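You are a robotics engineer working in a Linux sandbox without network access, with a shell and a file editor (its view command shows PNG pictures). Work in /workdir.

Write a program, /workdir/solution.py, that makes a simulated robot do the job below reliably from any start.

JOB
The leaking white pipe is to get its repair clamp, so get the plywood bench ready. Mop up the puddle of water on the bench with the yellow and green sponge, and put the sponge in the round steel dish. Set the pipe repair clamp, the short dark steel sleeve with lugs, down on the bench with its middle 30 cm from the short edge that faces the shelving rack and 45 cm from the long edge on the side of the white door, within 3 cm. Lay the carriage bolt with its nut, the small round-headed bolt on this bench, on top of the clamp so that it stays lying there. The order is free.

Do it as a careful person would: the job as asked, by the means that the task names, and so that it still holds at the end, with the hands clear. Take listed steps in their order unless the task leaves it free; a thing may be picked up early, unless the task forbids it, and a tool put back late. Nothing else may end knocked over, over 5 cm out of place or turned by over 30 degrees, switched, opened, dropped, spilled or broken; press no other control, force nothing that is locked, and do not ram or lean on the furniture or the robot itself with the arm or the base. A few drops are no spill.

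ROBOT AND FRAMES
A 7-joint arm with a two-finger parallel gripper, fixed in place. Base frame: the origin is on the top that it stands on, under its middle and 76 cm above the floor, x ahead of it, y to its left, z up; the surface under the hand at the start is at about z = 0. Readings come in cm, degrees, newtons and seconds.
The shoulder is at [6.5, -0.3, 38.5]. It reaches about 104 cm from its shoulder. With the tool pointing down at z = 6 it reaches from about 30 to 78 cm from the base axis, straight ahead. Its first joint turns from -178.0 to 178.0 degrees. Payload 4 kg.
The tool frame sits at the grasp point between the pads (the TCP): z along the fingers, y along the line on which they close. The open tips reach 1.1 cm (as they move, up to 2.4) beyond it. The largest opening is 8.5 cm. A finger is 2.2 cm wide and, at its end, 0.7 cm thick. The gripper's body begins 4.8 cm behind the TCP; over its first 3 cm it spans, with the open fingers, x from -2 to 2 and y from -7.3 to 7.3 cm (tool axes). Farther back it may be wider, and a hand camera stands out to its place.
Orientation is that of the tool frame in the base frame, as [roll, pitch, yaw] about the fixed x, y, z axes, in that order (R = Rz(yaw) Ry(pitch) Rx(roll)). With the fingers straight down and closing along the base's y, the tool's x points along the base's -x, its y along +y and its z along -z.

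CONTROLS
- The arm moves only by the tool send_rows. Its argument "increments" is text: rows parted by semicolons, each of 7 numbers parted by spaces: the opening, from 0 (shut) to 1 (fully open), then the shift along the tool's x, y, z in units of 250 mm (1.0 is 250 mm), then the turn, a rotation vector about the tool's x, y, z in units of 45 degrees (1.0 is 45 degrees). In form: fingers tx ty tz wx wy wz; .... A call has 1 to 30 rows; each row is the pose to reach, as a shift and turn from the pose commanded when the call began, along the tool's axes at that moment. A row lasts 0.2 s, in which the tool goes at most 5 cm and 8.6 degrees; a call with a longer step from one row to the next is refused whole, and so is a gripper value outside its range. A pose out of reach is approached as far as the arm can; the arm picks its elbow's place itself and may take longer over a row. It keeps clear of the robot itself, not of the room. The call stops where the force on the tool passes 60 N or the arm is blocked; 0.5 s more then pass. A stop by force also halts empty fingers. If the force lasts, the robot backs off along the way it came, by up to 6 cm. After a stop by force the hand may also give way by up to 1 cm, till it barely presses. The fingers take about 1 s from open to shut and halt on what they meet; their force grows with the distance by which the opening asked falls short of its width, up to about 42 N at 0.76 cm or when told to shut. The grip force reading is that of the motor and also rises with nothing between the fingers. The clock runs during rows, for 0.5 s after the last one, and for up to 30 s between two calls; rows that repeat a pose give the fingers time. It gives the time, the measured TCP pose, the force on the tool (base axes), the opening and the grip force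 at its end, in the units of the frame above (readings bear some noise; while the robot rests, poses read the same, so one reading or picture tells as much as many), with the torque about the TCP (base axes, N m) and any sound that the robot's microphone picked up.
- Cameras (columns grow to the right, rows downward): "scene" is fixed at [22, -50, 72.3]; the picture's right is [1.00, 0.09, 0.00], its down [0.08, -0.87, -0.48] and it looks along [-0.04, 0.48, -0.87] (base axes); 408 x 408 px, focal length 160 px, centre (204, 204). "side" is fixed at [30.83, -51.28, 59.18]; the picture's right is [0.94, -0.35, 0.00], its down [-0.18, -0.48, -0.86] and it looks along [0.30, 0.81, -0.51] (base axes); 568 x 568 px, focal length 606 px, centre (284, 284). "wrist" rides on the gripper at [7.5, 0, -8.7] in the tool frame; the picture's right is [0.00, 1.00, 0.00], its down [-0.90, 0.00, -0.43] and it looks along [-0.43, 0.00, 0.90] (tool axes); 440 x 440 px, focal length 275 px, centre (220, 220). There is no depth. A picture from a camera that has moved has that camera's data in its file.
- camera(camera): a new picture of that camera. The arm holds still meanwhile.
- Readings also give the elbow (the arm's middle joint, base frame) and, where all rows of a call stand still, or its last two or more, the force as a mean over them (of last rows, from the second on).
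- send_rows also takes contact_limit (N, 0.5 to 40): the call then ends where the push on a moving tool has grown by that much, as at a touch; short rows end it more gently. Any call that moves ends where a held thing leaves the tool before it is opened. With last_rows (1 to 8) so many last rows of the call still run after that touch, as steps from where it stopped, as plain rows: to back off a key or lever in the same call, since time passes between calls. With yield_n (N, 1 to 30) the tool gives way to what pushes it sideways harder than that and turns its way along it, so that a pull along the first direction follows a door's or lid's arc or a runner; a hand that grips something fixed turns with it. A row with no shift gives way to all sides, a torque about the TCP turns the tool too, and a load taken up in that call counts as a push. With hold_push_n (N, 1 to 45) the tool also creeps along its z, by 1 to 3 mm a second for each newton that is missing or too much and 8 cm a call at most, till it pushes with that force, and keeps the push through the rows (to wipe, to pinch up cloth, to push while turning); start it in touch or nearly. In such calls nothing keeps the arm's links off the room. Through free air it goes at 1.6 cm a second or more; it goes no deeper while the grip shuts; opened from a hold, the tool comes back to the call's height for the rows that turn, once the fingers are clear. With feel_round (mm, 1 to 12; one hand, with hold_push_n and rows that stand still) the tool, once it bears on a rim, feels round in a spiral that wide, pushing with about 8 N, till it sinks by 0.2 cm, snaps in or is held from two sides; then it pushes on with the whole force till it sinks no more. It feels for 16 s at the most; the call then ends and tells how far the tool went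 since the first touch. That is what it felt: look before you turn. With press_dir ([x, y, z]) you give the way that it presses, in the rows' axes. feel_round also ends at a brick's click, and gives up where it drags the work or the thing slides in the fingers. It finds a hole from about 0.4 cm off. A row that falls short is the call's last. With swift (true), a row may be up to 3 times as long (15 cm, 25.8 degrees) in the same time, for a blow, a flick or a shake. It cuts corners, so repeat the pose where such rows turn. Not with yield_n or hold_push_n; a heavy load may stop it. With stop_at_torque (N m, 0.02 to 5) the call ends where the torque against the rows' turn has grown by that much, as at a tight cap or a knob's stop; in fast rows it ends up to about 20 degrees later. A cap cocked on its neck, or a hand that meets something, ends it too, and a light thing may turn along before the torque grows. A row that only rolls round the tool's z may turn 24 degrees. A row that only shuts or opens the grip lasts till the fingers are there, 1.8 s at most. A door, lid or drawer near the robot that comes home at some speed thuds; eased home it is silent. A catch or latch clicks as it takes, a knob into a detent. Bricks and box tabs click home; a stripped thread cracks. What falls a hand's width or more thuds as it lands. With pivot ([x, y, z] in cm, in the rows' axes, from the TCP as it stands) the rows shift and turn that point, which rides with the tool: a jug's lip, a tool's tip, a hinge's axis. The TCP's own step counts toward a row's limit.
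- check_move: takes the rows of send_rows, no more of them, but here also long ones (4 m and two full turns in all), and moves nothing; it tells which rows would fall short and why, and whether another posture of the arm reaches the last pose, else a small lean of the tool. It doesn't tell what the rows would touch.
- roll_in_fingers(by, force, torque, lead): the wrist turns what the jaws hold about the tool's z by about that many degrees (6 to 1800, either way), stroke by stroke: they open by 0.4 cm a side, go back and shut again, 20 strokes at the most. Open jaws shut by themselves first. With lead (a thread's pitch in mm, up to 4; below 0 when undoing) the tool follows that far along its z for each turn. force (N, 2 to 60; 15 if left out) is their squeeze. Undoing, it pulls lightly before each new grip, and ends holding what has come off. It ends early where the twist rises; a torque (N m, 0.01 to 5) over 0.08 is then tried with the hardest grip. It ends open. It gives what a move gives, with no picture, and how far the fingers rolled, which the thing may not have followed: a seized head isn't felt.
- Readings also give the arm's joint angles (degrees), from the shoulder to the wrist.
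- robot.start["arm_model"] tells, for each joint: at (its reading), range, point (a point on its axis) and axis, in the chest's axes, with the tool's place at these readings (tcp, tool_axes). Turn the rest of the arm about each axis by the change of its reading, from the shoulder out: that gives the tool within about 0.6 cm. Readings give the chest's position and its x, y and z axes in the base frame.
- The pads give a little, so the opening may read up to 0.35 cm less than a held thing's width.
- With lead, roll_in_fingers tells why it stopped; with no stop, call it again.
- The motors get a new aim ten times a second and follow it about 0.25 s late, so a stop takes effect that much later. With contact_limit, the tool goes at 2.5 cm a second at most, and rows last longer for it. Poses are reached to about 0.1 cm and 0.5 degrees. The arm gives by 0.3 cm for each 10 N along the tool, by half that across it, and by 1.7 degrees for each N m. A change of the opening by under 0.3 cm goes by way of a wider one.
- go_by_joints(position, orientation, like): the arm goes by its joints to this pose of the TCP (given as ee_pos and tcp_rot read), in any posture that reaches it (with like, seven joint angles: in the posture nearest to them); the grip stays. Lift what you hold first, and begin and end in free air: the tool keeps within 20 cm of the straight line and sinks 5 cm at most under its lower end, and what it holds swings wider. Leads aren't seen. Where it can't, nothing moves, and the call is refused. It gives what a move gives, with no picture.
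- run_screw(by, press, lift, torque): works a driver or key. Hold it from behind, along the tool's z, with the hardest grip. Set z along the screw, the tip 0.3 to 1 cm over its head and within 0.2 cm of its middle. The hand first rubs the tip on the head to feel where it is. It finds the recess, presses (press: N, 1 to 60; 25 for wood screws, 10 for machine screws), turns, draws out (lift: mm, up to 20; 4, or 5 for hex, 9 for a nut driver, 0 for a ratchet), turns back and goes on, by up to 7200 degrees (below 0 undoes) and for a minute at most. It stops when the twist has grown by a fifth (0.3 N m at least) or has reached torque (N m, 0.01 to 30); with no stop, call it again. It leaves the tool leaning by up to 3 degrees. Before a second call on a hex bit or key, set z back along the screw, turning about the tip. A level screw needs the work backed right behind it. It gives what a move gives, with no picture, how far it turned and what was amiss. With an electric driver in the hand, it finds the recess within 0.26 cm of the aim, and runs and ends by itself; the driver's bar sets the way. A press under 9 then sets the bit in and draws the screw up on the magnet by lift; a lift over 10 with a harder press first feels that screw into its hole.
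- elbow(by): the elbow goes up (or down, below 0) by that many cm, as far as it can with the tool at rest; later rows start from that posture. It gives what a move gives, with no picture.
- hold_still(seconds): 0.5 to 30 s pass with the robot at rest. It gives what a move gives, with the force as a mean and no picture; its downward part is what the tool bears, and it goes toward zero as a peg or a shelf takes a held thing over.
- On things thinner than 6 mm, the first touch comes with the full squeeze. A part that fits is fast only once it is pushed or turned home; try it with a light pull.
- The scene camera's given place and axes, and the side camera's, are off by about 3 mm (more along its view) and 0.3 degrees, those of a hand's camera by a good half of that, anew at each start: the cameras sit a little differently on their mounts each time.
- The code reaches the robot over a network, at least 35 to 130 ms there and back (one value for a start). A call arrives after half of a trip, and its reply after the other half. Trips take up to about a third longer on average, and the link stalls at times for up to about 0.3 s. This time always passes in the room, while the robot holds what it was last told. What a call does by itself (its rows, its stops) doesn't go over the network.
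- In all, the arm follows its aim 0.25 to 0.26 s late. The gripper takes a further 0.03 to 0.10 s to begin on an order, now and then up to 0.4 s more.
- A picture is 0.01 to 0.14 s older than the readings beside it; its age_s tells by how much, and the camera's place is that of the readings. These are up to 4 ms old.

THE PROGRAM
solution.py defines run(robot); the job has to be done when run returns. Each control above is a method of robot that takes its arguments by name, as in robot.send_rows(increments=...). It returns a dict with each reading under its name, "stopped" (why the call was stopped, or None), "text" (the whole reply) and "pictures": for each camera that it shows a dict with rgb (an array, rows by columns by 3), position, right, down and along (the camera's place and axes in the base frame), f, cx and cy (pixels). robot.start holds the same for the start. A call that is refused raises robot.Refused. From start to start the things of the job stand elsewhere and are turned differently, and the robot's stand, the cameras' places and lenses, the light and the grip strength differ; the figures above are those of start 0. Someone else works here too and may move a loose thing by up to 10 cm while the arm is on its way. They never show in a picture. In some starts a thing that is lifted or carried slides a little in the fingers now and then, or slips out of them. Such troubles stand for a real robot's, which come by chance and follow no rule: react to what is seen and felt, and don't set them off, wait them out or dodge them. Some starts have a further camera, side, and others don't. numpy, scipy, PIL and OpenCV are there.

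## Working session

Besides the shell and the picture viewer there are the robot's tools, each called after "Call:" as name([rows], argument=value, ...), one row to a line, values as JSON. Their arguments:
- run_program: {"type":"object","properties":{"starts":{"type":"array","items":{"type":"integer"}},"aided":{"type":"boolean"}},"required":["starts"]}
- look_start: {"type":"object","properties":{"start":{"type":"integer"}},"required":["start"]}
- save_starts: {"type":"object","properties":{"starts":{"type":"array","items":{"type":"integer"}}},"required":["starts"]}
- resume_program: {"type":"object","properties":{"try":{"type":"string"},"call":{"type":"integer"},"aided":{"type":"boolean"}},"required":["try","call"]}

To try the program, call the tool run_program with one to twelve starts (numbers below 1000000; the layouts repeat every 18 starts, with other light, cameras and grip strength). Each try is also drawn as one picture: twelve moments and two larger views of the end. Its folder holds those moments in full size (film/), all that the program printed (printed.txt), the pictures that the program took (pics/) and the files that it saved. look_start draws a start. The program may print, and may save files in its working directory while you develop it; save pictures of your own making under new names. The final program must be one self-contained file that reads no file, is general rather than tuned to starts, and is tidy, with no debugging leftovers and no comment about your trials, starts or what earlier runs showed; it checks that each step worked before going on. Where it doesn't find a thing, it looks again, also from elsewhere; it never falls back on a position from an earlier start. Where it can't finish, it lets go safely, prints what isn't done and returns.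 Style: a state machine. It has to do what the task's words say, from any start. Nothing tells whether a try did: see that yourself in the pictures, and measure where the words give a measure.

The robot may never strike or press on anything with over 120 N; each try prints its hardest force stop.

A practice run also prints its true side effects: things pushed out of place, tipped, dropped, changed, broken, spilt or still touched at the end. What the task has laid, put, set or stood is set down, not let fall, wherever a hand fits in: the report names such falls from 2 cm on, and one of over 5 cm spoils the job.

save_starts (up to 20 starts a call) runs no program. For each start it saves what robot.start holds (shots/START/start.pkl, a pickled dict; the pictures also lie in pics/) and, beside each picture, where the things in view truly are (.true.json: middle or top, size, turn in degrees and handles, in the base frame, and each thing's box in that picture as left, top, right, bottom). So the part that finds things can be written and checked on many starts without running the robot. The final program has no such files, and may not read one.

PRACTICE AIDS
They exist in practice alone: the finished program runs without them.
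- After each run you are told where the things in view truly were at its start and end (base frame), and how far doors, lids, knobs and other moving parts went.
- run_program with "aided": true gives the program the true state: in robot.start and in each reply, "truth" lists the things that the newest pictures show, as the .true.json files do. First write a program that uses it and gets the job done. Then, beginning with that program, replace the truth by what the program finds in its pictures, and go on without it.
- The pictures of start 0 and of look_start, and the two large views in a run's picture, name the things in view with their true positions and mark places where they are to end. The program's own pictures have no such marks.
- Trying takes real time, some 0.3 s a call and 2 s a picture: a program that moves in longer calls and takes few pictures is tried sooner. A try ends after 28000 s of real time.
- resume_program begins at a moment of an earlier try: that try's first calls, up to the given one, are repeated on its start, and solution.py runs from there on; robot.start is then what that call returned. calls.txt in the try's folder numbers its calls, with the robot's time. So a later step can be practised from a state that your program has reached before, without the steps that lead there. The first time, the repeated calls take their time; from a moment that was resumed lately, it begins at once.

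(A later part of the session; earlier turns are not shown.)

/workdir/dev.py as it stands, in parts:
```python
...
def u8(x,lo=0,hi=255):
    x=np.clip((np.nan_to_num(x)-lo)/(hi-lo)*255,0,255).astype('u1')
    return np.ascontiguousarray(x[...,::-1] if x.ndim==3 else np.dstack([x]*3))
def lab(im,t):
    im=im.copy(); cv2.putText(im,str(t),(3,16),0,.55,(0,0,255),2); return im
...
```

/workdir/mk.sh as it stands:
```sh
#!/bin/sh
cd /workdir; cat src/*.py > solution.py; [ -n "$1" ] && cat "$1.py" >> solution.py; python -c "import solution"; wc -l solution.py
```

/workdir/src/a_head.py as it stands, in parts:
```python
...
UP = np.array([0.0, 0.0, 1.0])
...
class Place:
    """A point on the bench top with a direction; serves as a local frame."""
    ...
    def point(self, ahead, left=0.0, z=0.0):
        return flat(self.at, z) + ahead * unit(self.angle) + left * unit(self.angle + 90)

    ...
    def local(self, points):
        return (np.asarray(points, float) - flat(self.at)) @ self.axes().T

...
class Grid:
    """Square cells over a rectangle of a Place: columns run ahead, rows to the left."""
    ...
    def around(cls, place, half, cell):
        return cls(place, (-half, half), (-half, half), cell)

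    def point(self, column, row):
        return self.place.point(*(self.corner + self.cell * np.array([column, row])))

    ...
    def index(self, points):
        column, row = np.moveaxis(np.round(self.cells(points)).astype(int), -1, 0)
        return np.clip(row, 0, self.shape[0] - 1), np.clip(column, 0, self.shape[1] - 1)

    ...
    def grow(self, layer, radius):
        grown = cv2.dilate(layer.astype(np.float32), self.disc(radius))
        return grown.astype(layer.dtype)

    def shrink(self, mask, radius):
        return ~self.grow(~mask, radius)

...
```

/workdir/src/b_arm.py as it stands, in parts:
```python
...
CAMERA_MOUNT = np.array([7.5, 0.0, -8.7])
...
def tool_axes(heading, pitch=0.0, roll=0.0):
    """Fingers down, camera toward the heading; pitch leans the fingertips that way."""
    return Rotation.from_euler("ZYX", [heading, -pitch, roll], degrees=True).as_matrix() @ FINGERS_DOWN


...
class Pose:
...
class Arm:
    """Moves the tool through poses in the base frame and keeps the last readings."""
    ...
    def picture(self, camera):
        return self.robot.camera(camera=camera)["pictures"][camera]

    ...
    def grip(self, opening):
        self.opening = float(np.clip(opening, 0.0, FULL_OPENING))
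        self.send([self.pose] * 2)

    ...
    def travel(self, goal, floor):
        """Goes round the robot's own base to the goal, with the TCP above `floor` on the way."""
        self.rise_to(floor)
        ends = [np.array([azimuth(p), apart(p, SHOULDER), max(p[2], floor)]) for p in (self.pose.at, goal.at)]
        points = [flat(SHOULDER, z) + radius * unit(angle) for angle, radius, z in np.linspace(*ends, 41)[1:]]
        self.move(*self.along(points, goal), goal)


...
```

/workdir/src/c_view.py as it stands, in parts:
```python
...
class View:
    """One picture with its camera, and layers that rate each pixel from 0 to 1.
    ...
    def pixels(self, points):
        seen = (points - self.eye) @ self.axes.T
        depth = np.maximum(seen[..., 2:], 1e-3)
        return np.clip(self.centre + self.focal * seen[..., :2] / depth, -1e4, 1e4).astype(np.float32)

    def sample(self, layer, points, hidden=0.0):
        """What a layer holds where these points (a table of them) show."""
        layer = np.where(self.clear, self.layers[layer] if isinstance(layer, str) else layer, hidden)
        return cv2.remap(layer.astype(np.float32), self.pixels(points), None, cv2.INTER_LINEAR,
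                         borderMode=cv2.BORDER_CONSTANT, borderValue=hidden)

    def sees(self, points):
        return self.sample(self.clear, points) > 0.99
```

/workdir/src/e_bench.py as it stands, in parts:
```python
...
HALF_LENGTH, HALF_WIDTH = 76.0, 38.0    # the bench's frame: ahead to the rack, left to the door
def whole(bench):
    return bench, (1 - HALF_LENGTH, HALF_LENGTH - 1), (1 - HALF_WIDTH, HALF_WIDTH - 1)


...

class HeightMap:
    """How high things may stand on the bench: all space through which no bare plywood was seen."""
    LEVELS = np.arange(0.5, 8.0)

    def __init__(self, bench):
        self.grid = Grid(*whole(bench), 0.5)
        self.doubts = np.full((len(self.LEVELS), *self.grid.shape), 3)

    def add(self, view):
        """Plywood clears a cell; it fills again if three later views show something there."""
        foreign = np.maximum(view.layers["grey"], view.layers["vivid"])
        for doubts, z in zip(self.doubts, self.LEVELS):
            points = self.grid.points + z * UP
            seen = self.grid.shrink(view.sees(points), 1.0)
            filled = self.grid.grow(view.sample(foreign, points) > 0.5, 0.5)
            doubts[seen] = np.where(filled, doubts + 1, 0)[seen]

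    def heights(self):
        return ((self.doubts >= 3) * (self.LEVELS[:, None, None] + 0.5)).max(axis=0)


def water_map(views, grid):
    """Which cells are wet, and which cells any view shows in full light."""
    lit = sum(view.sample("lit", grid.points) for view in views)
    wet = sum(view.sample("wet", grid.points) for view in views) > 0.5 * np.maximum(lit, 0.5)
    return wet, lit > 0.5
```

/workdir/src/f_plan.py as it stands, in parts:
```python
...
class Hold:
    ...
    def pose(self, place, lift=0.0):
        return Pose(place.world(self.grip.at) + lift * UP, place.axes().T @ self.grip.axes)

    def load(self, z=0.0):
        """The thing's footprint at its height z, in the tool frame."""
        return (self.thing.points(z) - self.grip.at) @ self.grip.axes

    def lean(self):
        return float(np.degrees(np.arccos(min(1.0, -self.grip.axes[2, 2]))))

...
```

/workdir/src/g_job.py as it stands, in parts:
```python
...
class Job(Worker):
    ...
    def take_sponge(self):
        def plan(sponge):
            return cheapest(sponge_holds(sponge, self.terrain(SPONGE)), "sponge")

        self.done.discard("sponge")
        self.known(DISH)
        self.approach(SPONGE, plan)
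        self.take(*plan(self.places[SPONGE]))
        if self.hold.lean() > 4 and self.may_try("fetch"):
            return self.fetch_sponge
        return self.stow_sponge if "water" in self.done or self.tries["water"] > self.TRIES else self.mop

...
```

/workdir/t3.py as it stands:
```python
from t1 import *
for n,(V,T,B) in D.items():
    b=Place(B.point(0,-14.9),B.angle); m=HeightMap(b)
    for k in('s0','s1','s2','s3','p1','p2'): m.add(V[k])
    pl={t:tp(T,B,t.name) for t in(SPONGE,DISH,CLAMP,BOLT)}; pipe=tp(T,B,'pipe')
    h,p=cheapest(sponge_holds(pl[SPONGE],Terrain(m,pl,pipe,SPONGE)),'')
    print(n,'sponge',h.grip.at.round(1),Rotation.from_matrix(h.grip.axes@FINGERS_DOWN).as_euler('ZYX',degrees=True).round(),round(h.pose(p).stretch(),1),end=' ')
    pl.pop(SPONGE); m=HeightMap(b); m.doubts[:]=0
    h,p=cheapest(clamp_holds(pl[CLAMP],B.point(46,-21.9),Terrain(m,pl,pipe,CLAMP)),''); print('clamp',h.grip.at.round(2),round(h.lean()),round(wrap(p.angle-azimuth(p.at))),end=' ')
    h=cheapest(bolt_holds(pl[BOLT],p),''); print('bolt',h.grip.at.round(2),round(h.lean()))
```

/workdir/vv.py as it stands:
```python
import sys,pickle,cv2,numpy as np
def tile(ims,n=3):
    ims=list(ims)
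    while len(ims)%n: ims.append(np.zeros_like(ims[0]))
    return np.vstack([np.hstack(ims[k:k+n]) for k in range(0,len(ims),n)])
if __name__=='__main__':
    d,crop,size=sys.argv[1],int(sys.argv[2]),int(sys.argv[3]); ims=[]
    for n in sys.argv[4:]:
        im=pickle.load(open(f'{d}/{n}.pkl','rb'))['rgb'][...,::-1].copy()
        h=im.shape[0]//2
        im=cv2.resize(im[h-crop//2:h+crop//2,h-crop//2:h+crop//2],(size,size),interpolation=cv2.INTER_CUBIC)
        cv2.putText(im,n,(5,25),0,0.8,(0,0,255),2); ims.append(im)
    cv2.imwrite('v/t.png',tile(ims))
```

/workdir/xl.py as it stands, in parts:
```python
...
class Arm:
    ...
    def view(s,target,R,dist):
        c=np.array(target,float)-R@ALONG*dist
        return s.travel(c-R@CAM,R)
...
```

```bash
cd /workdir && python - <<'E'
s=open('src/e_bench.py').read()
a=s.index("class HeightMap"); b=s.index("def water_map")
s=s[:a]+'''class HeightMap:
    """How high things may stand on the bench: all space through which no bare plywood was seen."""
    LEVELS = np.arange(0.5, 8.0)

    def __init__(self, bench):
        self.grid = Grid(*whole(bench), 0.5)
        self.unseen = np.ones((len(self.LEVELS), *self.grid.shape), bool)
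        self.doubts = np.full(self.unseen.shape, 2)

    def add(self, view):
        """Plywood behind a cell clears it; it fills again if three later views show something there."""
        grid, foreign = self.grid, np.maximum(view.layers["grey"], view.layers["vivid"])
        for unseen, doubts, z in zip(self.unseen, self.doubts, self.LEVELS):
            points = grid.points + z * UP
            seen = grid.shrink(view.sees(points), 1.0)
            unseen &= ~seen
            behind = grid.place.local(view.eye + (points - view.eye) * view.eye[2] / (view.eye[2] - z))
            seen &= (np.abs(behind[..., :2]) < [HALF_LENGTH - 2.5, HALF_WIDTH - 2.5]).all(axis=-1)
            filled = grid.grow(view.sample(foreign, points) > 0.5, 0.5)
            doubts[seen] = np.where(filled, doubts + 1, 0)[seen]

    def heights(self):
        return ((self.unseen | (self.doubts >= 3)) * (self.LEVELS[:, None, None] + 0.5)).max(axis=0)


'''+s[b:]
open('src/e_bench.py','w').write(s)
s=open('src/g_job.py').read()
s=s.replace("if self.hold.lean() > 4 and","if self.hold.lean() + abs(self.hold.grip.heading) > 3 and")
open('src/g_job.py','w').write(s)
E
./mk.sh dbg; python t3.py | cut -c1-60
```

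```text
1207 solution.py
18 sponge [0.  0.  2.9] [0. 0. 0.] 59.0 clamp [-2.25  0.    
19 sponge [0.  0.  2.9] [-0.  0.  0.] 70.0 clamp [-2.25  0. 
20 sponge [-0.   0.1  2.9] [ 0. -3. -7.] 72.4 clamp [-2.45  
21 sponge [0.  0.  2.9] [0. 0. 0.] 67.1 clamp [-2.45  0.    
22 sponge [-0.2  0.   2.8] [-12. -14.  -2.] 72.3 clamp [-2.4
23 sponge [0.  0.  2.9] [0. 0. 0.] 62.5 clamp [-2.45  0.    
24 sponge [-0.  -0.   2.9] [-0. -0.  0.] 72.5 clamp [-2.38  
25 sponge [0.  0.  2.9] [0. 0. 0.] 67.9 clamp [-2.25  0.    
26 sponge [-0.2 -0.3  3.4] [-1. -8. 15.] 72.0 clamp [-2.25  
27 sponge [-0.   0.   2.9] [ 0. -0. -0.] 72.4 clamp [-2.25  
29 sponge [-0.2 -0.1  2.8] [ 24. -19.  -0.] 72.3 clamp [-2.3
30 sponge [-0.3  0.8  3.7] [-20. -20. -23.] 71.5 clamp [-2.2
31 sponge [-0.1 -0.5  3.5] [-1. -6. 19.] 71.9 clamp [-2.25  
34 sponge [-0.1  0.7  3.7] [  1.  -2. -25.] 71.7 clamp [-2.2
35 sponge [0.  0.  2.9] [0. 0. 0.] 32.3 clamp [-2.25  0.    
```

Call:
run_program(starts=[36,48], aided=true)

```text
start 36: the program ran to its end; ended at 192 s after 104 calls; force stops 0; side effects: none; picture: runs/012_start36/film.png
truly, at the start (base frame, cm): sponge middle [53.5, 34.7, 1.6]; steel parts dish middle [45.0, 15.7, 2.1], turned 118.0 degrees; pipe repair clamp middle [77.0, 0.3, 0.5], turned -141.0 degrees; plywood bench top top [25.5, 11.3, 0.0], turned -135.0 degrees; carriage bolt middle [68.3, 8.9, 0.9], turned -135.0 degrees; red supply valve lever middle [37.0, -38.5, 13.1], turned to 0.0 degrees (shut 0.0, open 90.0); hose connector release collar middle [42.1, -29.6, 1.7], slid to -0.0 (shut 0.0, open 0.4); hose quick connector middle [41.0, -30.4, 1.7], turned -56.0 degrees; blue bleed cock middle [26.1, -51.5, 12.5], turned to 0.0 degrees (shut 0.0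, open 90.0); capped plastic pipe middle [62.9, -15.3, 1.7], turned -55.0 degrees
truly, at the end (base frame, cm): sponge middle [45.2, 15.8, 3.0]; steel parts dish middle [45.0, 15.7, 2.1], turned 118.0 degrees; pipe repair clamp middle [73.1, 28.7, 0.5], turned -67.0 degrees; plywood bench top top [25.5, 11.3, 0.0], turned -135.0 degrees; carriage bolt middle [72.8, 28.5, 4.1], turned 22.0 degrees; 3/8 inch hex nut middle [74.3, 29.2, 4.3], turned 22.0 degrees; pipe repair clamp sprung half middle [73.6, 28.9, 3.0], turned to 16.1 degrees (shut 0.0, open 60.0); short 5/8 inch socket middle [81.2, 18.8, 4.2], turned -135.0 degrees; deep 9/16 inch socket middle [77.9, 14.2, 3.2], turned -123.0 degrees; ratchet square drive middle [81.2, 18.8, 2.8], turned to -0.0 degrees (shut 0.0, open 360.0); ratchet wrench middle [88.2, 18.2, 1.1], turned -5.0 degrees; wrench sliding jaw middle [83.1, 11.4, 0.6], slid to 2.05 (shut 0.0, open 2.2); wrench thumb screw middle [84.8, 12.9, 0.5], turned to 2170.6 degrees (shut 0.0, open 2276.0); adjustable wrench middle [88.7, 12.7, 0.5], turned 177.0 degrees
truly, parts that move: red supply valve lever turns from 0 (shut) to 90 (open) degrees: 0 at the start, 0 to 0 on the way, 0 at the end; hose connector release collar slides from 0 (shut) to 4 (open) mm: -0 at the start, -0 to -0 on the way, -0 at the end; blue bleed cock turns from 0 (shut) to 90 (open) degrees: 0 at the start, 0 to 0 on the way, 0 at the end; ratchet square drive turns from 0 (shut) to 360 (open) degrees: -0 at the start, -0 to -0 on the way, -0 at the end; wrench sliding jaw slides from 0 (shut) to 22 (open) mm: 20.5 at the start, 20.5 to 20.5 on the way, 20.5 at the end; wrench thumb screw turns from 0 (shut) to 2276 (open) degrees: 2170.6 at the start, 2170.6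 to 2170.6 on the way, 2170.6 at the end; pipe repair clamp sprung half turns from 0 (shut) to 60 (open) degrees: 16.4 at the start, 16.1 to 16.9 on the way, 16.1 at the end; ratchet reversing lever turns from -25 (shut) to 25 (open) degrees: -25 at the start, -25 to -25 on the way, -25 at the end
water 75.08 unlit 5.6000000000000005
mop: the sponge is not rightly in the fingers
water 75.92 unlit 5.44
water 0.64 unlit 1.44
The bench is ready.

start 48: the program ran to its end; ended at 253 s after 140 calls; force stops 0; side effects: none; picture: runs/012_start48/film.png
truly, at the start (base frame, cm): sponge middle [21.0, 86.1, 1.6]; steel parts dish middle [19.8, 21.8, 2.1], turned -179.0 degrees; pipe repair clamp middle [54.2, 49.7, 0.5], turned -96.0 degrees; plywood bench top top [10.0, 21.0, 0.0], turned -90.0 degrees; carriage bolt middle [42.0, 49.6, 0.9], turned -90.0 degrees; capped plastic pipe middle [55.3, 28.7, 1.7], turned -10.0 degrees; hose connector release collar middle [50.7, 3.9, 1.7], slid to -0.0 (shut 0.0, open 0.4); hose quick connector middle [50.4, 2.5, 1.7], turned -11.0 degrees; red supply valve lever middle [53.4, -6.0, 13.1], turned to 0.0 degrees (shut 0.0, open 90.0); 3/8 inch hex nut middle [42.0, 51.3, 0.7], turned -90.0 degrees; pipe repair clamp sprung half middle [54.8, 49.6, 3.0], turned to 16.4 degrees (shut 0.0, open 60.0); orange bucket middle [52.7, 28.6, -20.7], turned -128.0 degrees; deep 9/16 inch socket middle [45.1, 60.1, 3.2], turned -78.0 degrees
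truly, at the end (base frame, cm): sponge middle [20.0, 21.9, 3.0]; steel parts dish middle [19.8, 21.8, 2.1], turned -179.0 degrees; pipe repair clamp middle [31.6, 67.3, 0.5], turned -21.0 degrees; plywood bench top top [10.0, 21.0, 0.0], turned -90.0 degrees; carriage bolt middle [31.6, 67.0, 4.1], turned 64.0 degrees; 3/8 inch hex nut middle [32.4, 68.4, 4.3], turned 64.0 degrees; pipe repair clamp sprung half middle [31.8, 67.8, 3.0], turned to 16.1 degrees (shut 0.0, open 60.0); short 5/8 inch socket middle [44.2, 65.7, 4.2], turned -90.0 degrees; deep 9/16 inch socket middle [45.1, 60.1, 3.2], turned -78.0 degrees; ratchet square drive middle [44.2, 65.7, 2.8], turned to -0.0 degrees (shut 0.0, open 360.0); ratchet wrench middle [49.5, 70.2, 1.1], turned 40.0 degrees; wrench sliding jaw middle [50.7, 61.8, 0.6], slid to 2.05 (shut 0.0, open 2.2); wrench thumb screw middle [50.9, 64.0, 0.5], turned to 2170.6 degrees (shut 0.0, open 2276.0); adjustable wrench middle [53.7, 66.7, 0.5], turned -138.0 degrees
truly, parts that move: hose connector release collar slides from 0 (shut) to 4 (open) mm: -0 at the start, -0 to -0 on the way, -0 at the end; red supply valve lever turns from 0 (shut) to 90 (open) degrees: 0 at the start, 0 to 0 on the way, 0 at the end; pipe repair clamp sprung half turns from 0 (shut) to 60 (open) degrees: 16.4 at the start, 16.1 to 16.6 on the way, 16.1 at the end; ratchet square drive turns from 0 (shut) to 360 (open) degrees: -0 at the start, -0 to -0 on the way, -0 at the end; wrench sliding jaw slides from 0 (shut) to 22 (open) mm: 20.5 at the start, 20.5 to 20.5 on the way, 20.5 at the end; wrench thumb screw turns from 0 (shut) to 2276 (open) degrees: 2170.6 at the start, 2170.6 to 2170.6 on the way, 2170.6 at the end; ratchet reversing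 lever turns from -25 (shut) to 25 (open) degrees: -25 at the start, -25 to -25 on the way, -25 at the end
water 75.60000000000001 unlit 7.640000000000001
fetch_sponge: the sponge is not rightly in the fingers
water 75.32000000000001 unlit 8.0
fetch_sponge: the sponge is not rightly in the fingers
water 75.60000000000001 unlit 7.96
fetch_sponge: the sponge is not rightly in the fingers
water 74.92 unlit 8.88
water 0.0 unlit 1.92
The bench is ready.
```

```bash
cd /workdir && cat runs/012_start36/events.txt; echo; echo; head -40 runs/012_start48/events.txt
cat > lv.py <<'E'
import sys,pickle,cv2,numpy as np
from vv import tile
def show(run,idx=None,size=300,n=6):
    L=pickle.load(open(run+'/log.pkl','rb'))['log']; ims=[]
    for i in idx or range(len(L)):
        e=L[i]; im=cv2.resize(e['pic']['rgb'][...,::-1].copy(),(size,size),interpolation=cv2.INTER_AREA); cv2.putText(im,f"{i} {e['state']}",(3,16),0,.55,(0,0,255),2); ims.append(im)
    cv2.imwrite('/workdir/v/t.png',tile(ims,n))
if __name__=='__main__':
    idx=[int(x) for x in sys.argv[2:]]
    show(sys.argv[1],idx,*((440,4) if 0<len(idx)<=12 else (290,6)))
E
python lv.py runs/012_start36
```

```text
> find_bench t=0 cpu=1 pic=0 w=8.53 gf=0.1 z=29.91
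> survey t=0 cpu=2 pic=1 w=8.53 gf=0.1 z=29.91
> inspect_water t=15 cpu=20 pic=5 w=8.53 gf=0.0 z=41.84
> find_puddle t=15 cpu=20 pic=5 w=8.53 gf=0.0 z=41.84
> inspect_water t=15 cpu=20 pic=5 w=8.53 gf=0.0 z=41.84
> take_sponge t=38 cpu=21 pic=7 w=8.53 gf=0.1 z=23.24
   send {} z=23.22 aim=23.24 w=8.53 gf=0.1 F=[0.0, -1.0, -0.6] None
   sponge ([53.5, 34.8], 172, np.float64(0.96)) pic=7
   send {'contact_limit': 6.0} z=2.86 aim=2.90 w=8.53 gf=0.0 F=[0.5, -0.6, 0.0] None
   send {} z=3.19 aim=2.86 w=4.90 gf=6.6 F=[0.8, -0.3, 3.5] None
> mop t=49 cpu=22 pic=8 w=4.90 gf=6.6 z=3.19
> recover t=50 cpu=22 pic=8 w=5.92 gf=1.5 z=5.50
   send {'contact_limit': 3.0} z=3.36 aim=1.70 w=4.83 gf=6.2 F=[-0.2, 0.2, 1.8] stopped in row 11: the force on the tool changed by as much as was asked; the commanded pose now lies on the row's line, as far along as the tool got
   send {} z=3.33 aim=3.36 w=8.52 gf=0.1 F=[-0.2, -0.7, -0.2] None
> inspect_water t=60 cpu=22 pic=8 w=8.52 gf=0.2 z=9.29
> take_sponge t=67 cpu=23 pic=10 w=8.52 gf=0.1 z=23.21
   send {} z=23.17 aim=23.21 w=8.52 gf=0.2 F=[0.7, -0.2, -0.9] None
   sponge ([53.3, 35.0], -8, np.float64(0.97)) pic=10
   send {'contact_limit': 6.0} z=2.84 aim=2.90 w=8.52 gf=0.1 F=[0.1, -0.1, 0.5] None
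   send {} z=3.12 aim=2.84 w=4.89 gf=6.7 F=[0.0, -0.7, 2.8] None
> mop t=79 cpu=24 pic=11 w=4.89 gf=6.7 z=3.12
   send {'contact_limit': 3.0} z=3.29 aim=1.70 w=4.83 gf=5.8 F=[-0.6, 0.1, 0.9] stopped in row 11: the force on the tool changed by as much as was asked; the commanded pose now lies on the row's line, as far along as the tool got
> stow_sponge t=110 cpu=24 pic=13 w=4.83 gf=6.1 z=3.27
   dish ([45.2, 15.8], 0, np.float64(0.58)) pic=13
   send {'contact_limit': 3.0} z=4.71 aim=1.70 w=4.83 gf=6.4 F=[0.1, 0.3, 0.8] stopped in row 15: the force on the tool changed by as much as was asked; the commanded pose now lies on the row's line, as far along as the tool got
   send {} z=4.69 aim=4.71 w=7.63 gf=0.1 F=[-0.6, 0.7, 0.2] None
> check_sponge t=124 cpu=25 pic=14 w=7.63 gf=0.0 z=10.64
   dish ([44.8, 15.5], 0, np.float64(0.89)) pic=14
   sponge ([45.3, 16.0], 22, np.float64(0.62)) pic=15
> inspect_water t=127 cpu=26 pic=16 w=7.63 gf=0.0 z=17.86
> take_clamp t=134 cpu=27 pic=18 w=7.63 gf=0.1 z=23.38
   send {} z=21.76 aim=21.78 w=5.56 gf=0.0 F=[-0.2, 0.0, -0.1] None
   clamp ([76.9, 0.4], -51, np.float64(0.89)) pic=19
   send {'contact_limit': 6.0} z=2.88 aim=2.77 w=5.56 gf=0.0 F=[0.8, 0.1, -0.4] None
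   send {} z=2.88 aim=2.88 w=2.61 gf=24.5 F=[0.2, -1.8, 1.1] None
> set_clamp t=149 cpu=28 pic=20 w=2.61 gf=24.5 z=2.88
   send {'contact_limit': 3.0} z=3.23 aim=1.57 w=2.55 gf=25.1 F=[0.6, -0.7, 0.0] stopped in row 10: the force on the tool changed by as much as was asked; the commanded pose now lies on the row's line, as far along as the tool got
   send {} z=3.23 aim=3.23 w=5.53 gf=0.1 F=[-0.1, 0.2, 0.4] None
> check_clamp t=162 cpu=28 pic=20 w=5.53 gf=0.0 z=9.29
   clamp ([73.0, 28.6], 23, np.float64(0.82)) pic=20
> take_bolt t=164 cpu=29 pic=21 w=5.50 gf=0.0 z=17.91
   send {} z=17.91 aim=17.91 w=3.20 gf=0.1 F=[0.5, -0.5, -0.3] None
   bolt ([68.3, 8.9], 46, np.float64(0.91)) pic=21
   send {'contact_limit': 6.0} z=2.74 aim=2.82 w=3.20 gf=0.1 F=[0.4, 0.0, -0.3] None
   send {} z=2.79 aim=2.74 w=0.91 gf=25.0 F=[-0.1, -0.7, 0.1] None
> lay_bolt t=175 cpu=30 pic=22 w=0.91 gf=25.0 z=2.79
   clamp ([73.2, 28.6], 24, np.float64(0.75)) pic=22
   send {'contact_limit': 2.5} z=6.09 aim=6.12 w=0.91 gf=25.0 F=[0.0, 0.1, -0.5] None
   send {} z=6.07 aim=6.09 w=2.28 gf=0.0 F=[0.3, 0.0, 0.0] None
> check_bolt t=188 cpu=31 pic=23 w=2.28 gf=0.1 z=11.88
> finish t=190 cpu=31 pic=24 w=2.28 gf=0.1 z=8.01

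> find_bench t=0 cpu=1 pic=0 w=8.50 gf=0.0 z=22.16
> survey t=0 cpu=2 pic=1 w=8.50 gf=0.0 z=22.16
> inspect_water t=14 cpu=19 pic=5 w=8.50 gf=0.0 z=41.89
> find_puddle t=14 cpu=19 pic=5 w=8.50 gf=0.0 z=41.89
> inspect_water t=14 cpu=19 pic=5 w=8.50 gf=0.0 z=41.89
> take_sponge t=37 cpu=20 pic=7 w=8.50 gf=0.1 z=23.24
   send {} z=23.26 aim=23.24 w=8.50 gf=0.0 F=[0.0, 0.5, -0.4] None
   sponge ([21.0, 85.9], 152, np.float64(1.0)) pic=7
   send {'contact_limit': 6.0} z=3.72 aim=3.72 w=8.50 gf=0.2 F=[0.3, 0.0, 0.4] None
   send {} z=3.91 aim=3.72 w=4.81 gf=2.5 F=[-1.8, -0.6, 2.1] None
> fetch_sponge t=50 cpu=21 pic=8 w=4.81 gf=2.5 z=3.91
> recover t=52 cpu=22 pic=8 w=4.87 gf=0.3 z=6.37
> let_go t=53 cpu=22 pic=8 w=4.68 gf=1.4 z=6.36
   send {} z=6.45 aim=6.36 w=8.47 gf=0.1 F=[-0.3, 0.1, 0.2] None
   sponge ([21.9, 85.8], 140, np.float64(0.96)) pic=8
> inspect_water t=57 cpu=22 pic=9 w=8.47 gf=0.1 z=17.21
> take_sponge t=65 cpu=23 pic=11 w=8.47 gf=0.1 z=23.42
   send {} z=23.39 aim=23.42 w=8.47 gf=0.0 F=[-0.2, 0.5, -0.7] None
   sponge ([21.9, 85.8], 141, np.float64(0.99)) pic=11
   send {'contact_limit': 6.0} z=3.63 aim=3.59 w=8.47 gf=0.1 F=[0.4, 0.3, -0.5] None
   send {} z=3.87 aim=3.63 w=4.81 gf=3.6 F=[-1.2, -0.7, 1.6] None
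> fetch_sponge t=78 cpu=24 pic=12 w=4.81 gf=3.6 z=3.87
> recover t=79 cpu=24 pic=12 w=4.71 gf=0.4 z=6.12
> let_go t=80 cpu=24 pic=12 w=4.71 gf=0.9 z=6.17
   send {} z=6.17 aim=6.17 w=8.48 gf=0.2 F=[-0.3, -0.4, 0.2] None
   sponge ([22.7, 85.7], 133, np.float64(0.95)) pic=12
> inspect_water t=85 cpu=25 pic=13 w=8.48 gf=0.1 z=17.42
> take_sponge t=94 cpu=26 pic=15 w=8.48 gf=0.0 z=23.18
   send {} z=23.23 aim=23.18 w=8.48 gf=0.0 F=[0.1, -0.7, 0.5] None
   sponge ([22.7, 85.7], 133, np.float64(0.99)) pic=15
   send {'contact_limit': 6.0} z=3.44 aim=3.47 w=8.48 gf=0.2 F=[-0.7, -0.3, 0.3] None
   send {} z=3.77 aim=3.44 w=4.88 gf=5.6 F=[-0.9, -0.5, 2.4] None
> fetch_sponge t=107 cpu=28 pic=16 w=4.88 gf=5.6 z=3.77
   send {'contact_limit': 3.0} z=4.97 aim=2.27 w=4.71 gf=0.1 F=[-0.3, -1.3, -0.1] stopped in row 6: the held thing left the tool; the commanded pose is now the measured one
> recover t=114 cpu=28 pic=16 w=4.71 gf=0.1 z=4.97
> let_go t=115 cpu=28 pic=16 w=4.71 gf=0.1 z=4.94
   send {} z=4.94 aim=4.94 w=8.49 gf=0.1 F=[0.8, 0.0, -0.7] None
   sponge ([16.3, 64.6], 118, np.float64(0.99)) pic=16
> inspect_water t=120 cpu=28 pic=17 w=8.49 gf=0.0 z=18.06
> take_sponge t=128 cpu=29 pic=19 w=8.49 gf=0.1 z=23.36
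```

View /workdir/v/t.png

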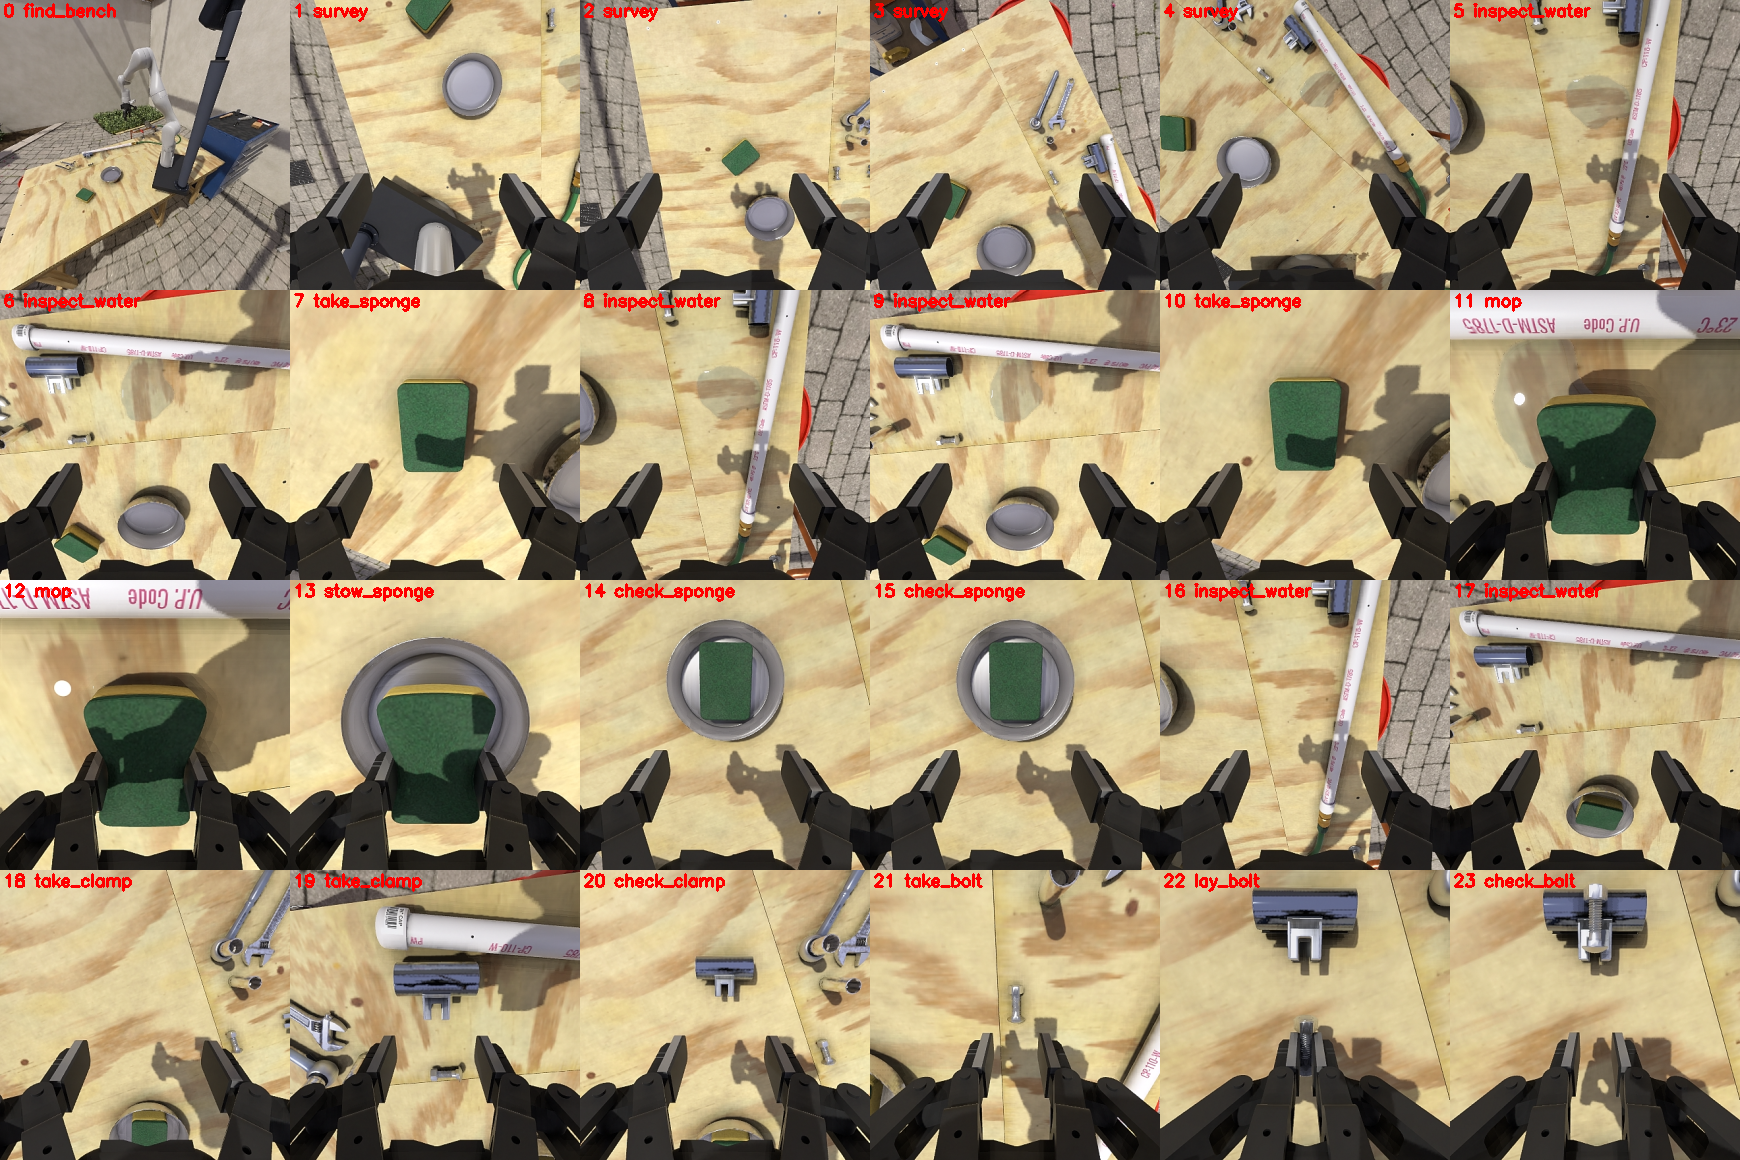

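```bash
cd /workdir && cat >> dev.py <<'E'
def runlog(run):
    d=pickle.load(open(run+'/log.pkl','rb')); L=d['log']
    view=lambda i:View(L[i]['pic'],Pose(L[i]['at'],L[i]['axes']) if L[i]['cam']=='wrist' else None,L[i]['width'],L[i]['load'])
    return d,L,view
def ortho(v,g,z=0): return u8(cv2.remap(v.rgb,v.pixels(g.points+z*UP),None,cv2.INTER_CUBIC))[::-1]
E
cat > d8.py <<'E'
from dev import *
d,L,view=runlog(sys.argv[1]); B=Place(*d['bench']); c=Place(d['puddle'].mean(0),B.angle); g=Grid.around(c,11,.06)
idx=[int(x) for x in sys.argv[2:]]; ims=[];ws=[]
for i in idx:
    v=view(i); ims.append(lab(ortho(v,g),i)); ws.append(u8(v.sample(v.logs@np.float32([-5.9,-3.2,5.1]),g.points),-.3,1.7)[::-1])
cv2.imwrite('v/t.png',tile(ims+ws,len(idx)))
E
python d8.py runs/012_start36 9 11 12 16 17
```

```text
(no output)
```

View /workdir/v/t.png

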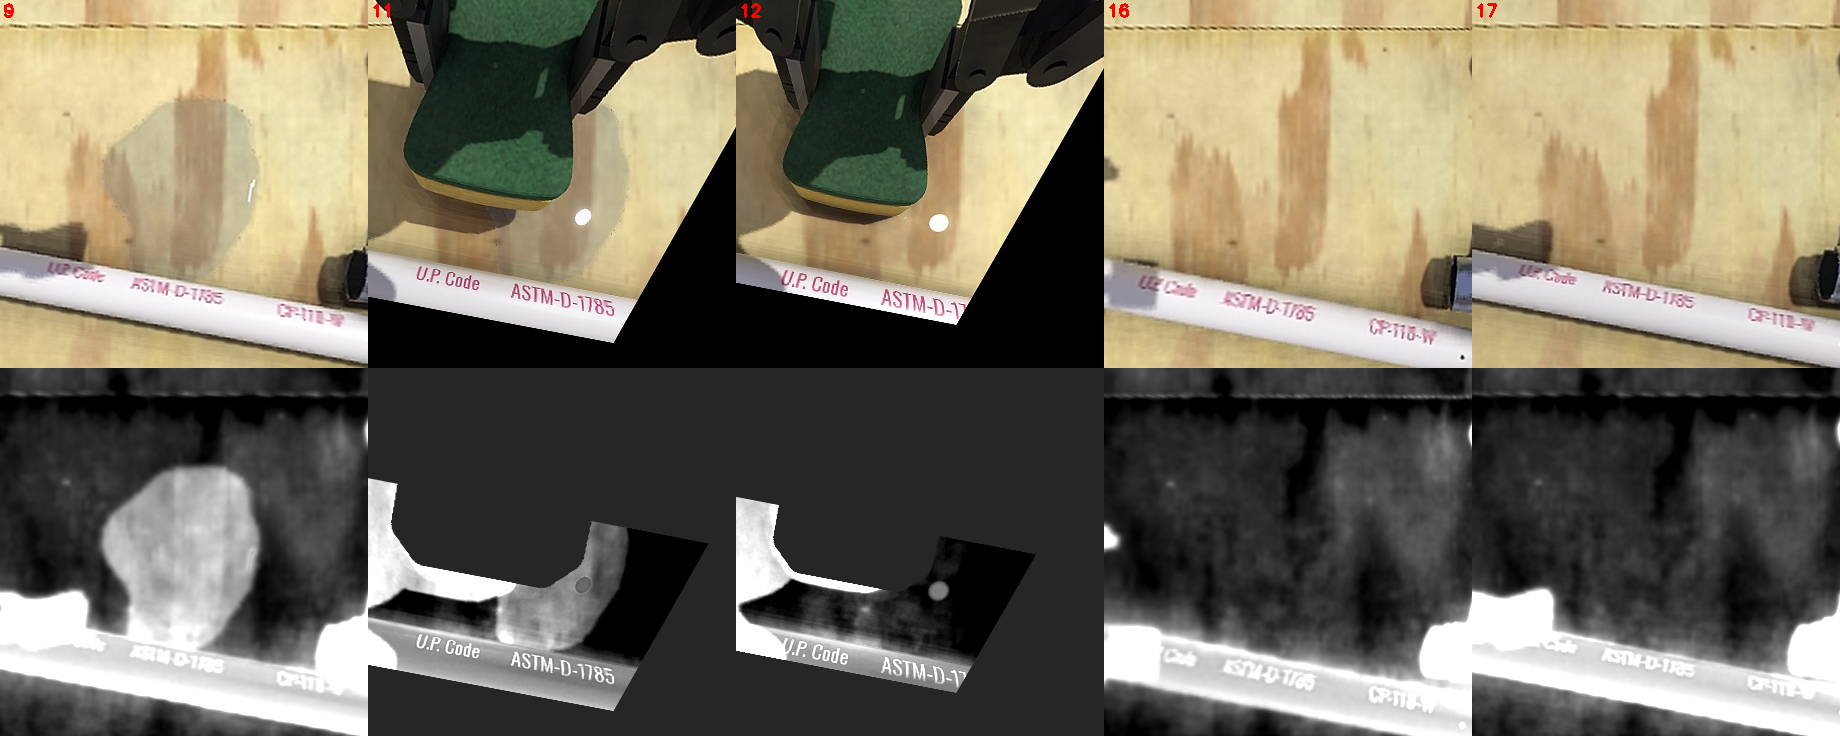

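```bash
cd /workdir && python - <<'E'
from dev import *
d,L,view=runlog('runs/012_start36'); B=Place(*d['bench'])
for i in(11,12):
    v=view(i); m=(v.rgb.min(2)>250); m[:100]=0; r,c=np.argwhere(m).mean(0); ray=np.array([c-v.centre[0],r-v.centre[1],v.focal])@v.axes; ray/=-ray[2]
    print(ray,B.local(v.eye+ray*v.eye[2]),m.sum())
print(d['bench'],B.local(d['puddle'].mean(0)))
E
grep -n "camera" runs/012_start36/calls.txt | cut -c1-80 | sed -n 11,20p; tail -3 runs/012_start36/calls.txt | cut -c1-100
```

```text
[ 0.18487359  0.4469353  -1.        ] [ 16.76238264 -26.43942086   0.        ] 67
[ 0.22710253  0.46623542 -1.        ] [ 16.07287283 -26.94997657   0.        ] 354
(array([35.8413066 ,  1.01087148,  0.        ]), np.float64(45.04000000000002)) [ 15.01010764 -24.71757791   0.        ]
35:35 72.0 s camera
42:42 86.6 s camera
52:52 110.5 s camera
55:55 116.7 s camera
62:62 126.8 s camera
63:63 127.3 s camera
65:65 130.3 s camera
67:67 133.8 s camera
69:69 137.4 s camera
72:72 141.9 s camera
102 189.6 s send_rows
103 189.7 s camera
104 192.1 s send_rows
```

```bash
cd /workdir && cat > x1.py <<'E'


import pickle
def run(robot):
    a=Arm(robot); B=Place(np.array([35.84,1.01,0]),45.04); L=[]
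    a.grip(8.5)
    for u,v in[(16,-26.8),(15,-23),(13,-21),(10,-27),(9.6,-21),(20,-21),(20,-28),(15,-19),(15,-16),(5,-22),(14,-29.3),(16,-26.8)]:
        axes=tool_axes(B.angle-100); eye=B.point(u,v)-17*np.array([.2,.455,-1]); pose=Pose(eye-axes@CAMERA_MOUNT,axes)
        a.travel(pose,8); L.append(dict(state=f'{u},{v}',cam='wrist',pic=a.picture('wrist'),at=a.pose.at,axes=a.pose.axes,width=8.5,load=None))
    pickle.dump(dict(log=L),open('log.pkl','wb'))
E
./mk.sh x1
```

```text
1179 solution.py
```

Call:
resume_program(try="runs/012_start36", call=67)

```text
start 36: the program ran to its end; ended at 149 s after 25 calls; force stops 0; side effects: none; picture: runs/013_start36/film.png
truly, at the start (base frame, cm): sponge middle [53.5, 34.7, 1.6]; steel parts dish middle [45.0, 15.7, 2.1], turned 118.0 degrees; pipe repair clamp middle [77.0, 0.3, 0.5], turned -141.0 degrees; plywood bench top top [25.5, 11.3, 0.0], turned -135.0 degrees; carriage bolt middle [68.3, 8.9, 0.9], turned -135.0 degrees; red supply valve lever middle [37.0, -38.5, 13.1], turned to 0.0 degrees (shut 0.0, open 90.0); hose connector release collar middle [42.1, -29.6, 1.7], slid to -0.0 (shut 0.0, open 0.4); hose quick connector middle [41.0, -30.4, 1.7], turned -56.0 degrees; blue bleed cock middle [26.1, -51.5, 12.5], turned to 0.0 degrees (shut 0.0, open 90.0); capped plastic pipe middle [62.9, -15.3, 1.7], turned -55.0 degrees
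truly, at the end (base frame, cm): sponge middle [45.1, 15.8, 3.0]; steel parts dish middle [45.0, 15.7, 2.1], turned 118.0 degrees; pipe repair clamp middle [77.0, 0.3, 0.5], turned -141.0 degrees; plywood bench top top [25.5, 11.3, 0.0], turned -135.0 degrees; carriage bolt middle [68.3, 8.9, 0.9], turned -135.0 degrees; capped plastic pipe middle [62.9, -15.3, 1.7], turned -56.0 degrees; pipe repair clamp sprung half middle [77.3, -0.1, 3.0], turned to 16.4 degrees (shut 0.0, open 60.0); 3/8 inch hex nut middle [69.5, 10.1, 0.7], turned -135.0 degrees; orange bucket middle [61.0, -13.5, -20.7], turned -173.0 degrees; hose connector release collar middle [42.1, -29.5, 1.7], slid to -0.0 (shut 0.0, open 0.4); hose quick connector middle [40.9, -30.3, 1.7], turned -56.0 degrees; deep 9/16 inch socket middle [77.9, 14.2, 3.2], turned -123.0 degrees; wrench sliding jaw middle [83.1, 11.4, 0.6], slid to 2.05 (shut 0.0, open 2.2); wrench thumb screw middle [84.8, 12.9, 0.5], turned to 2170.6 degrees (shut 0.0, open 2276.0); short 5/8 inch socket middle [81.2, 18.8, 4.2], turned -135.0 degrees; ratchet square drive middle [81.2, 18.8, 2.8], turned to -0.0 degrees (shut 0.0, open 360.0)
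truly, parts that move: red supply valve lever turns from 0 (shut) to 90 (open) degrees: 0 at the start, 0 to 0 on the way, 0 at the end; hose connector release collar slides from 0 (shut) to 4 (open) mm: -0 at the start, -0 to -0 on the way, -0 at the end; blue bleed cock turns from 0 (shut) to 90 (open) degrees: 0 at the start, 0 to 0 on the way, 0 at the end; ratchet square drive turns from 0 (shut) to 360 (open) degrees: -0 at the start, -0 to -0 on the way, -0 at the end; wrench sliding jaw slides from 0 (shut) to 22 (open) mm: 20.5 at the start, 20.5 to 20.5 on the way, 20.5 at the end; wrench thumb screw turns from 0 (shut) to 2276 (open) degrees: 2170.6 at the start, 2170.6 to 2170.6 on the way, 2170.6 at the end; pipe repair clamp sprung half turns from 0 (shut) to 60 (open) degrees: 16.4 at the start, 16.4 to 16.4 on the way, 16.4 at the end
```

```bash
cd /workdir && python lv.py runs/013_start36 0 1 2 3 4 5 6 7 8 9 10 11
```

```text
(no output)
```

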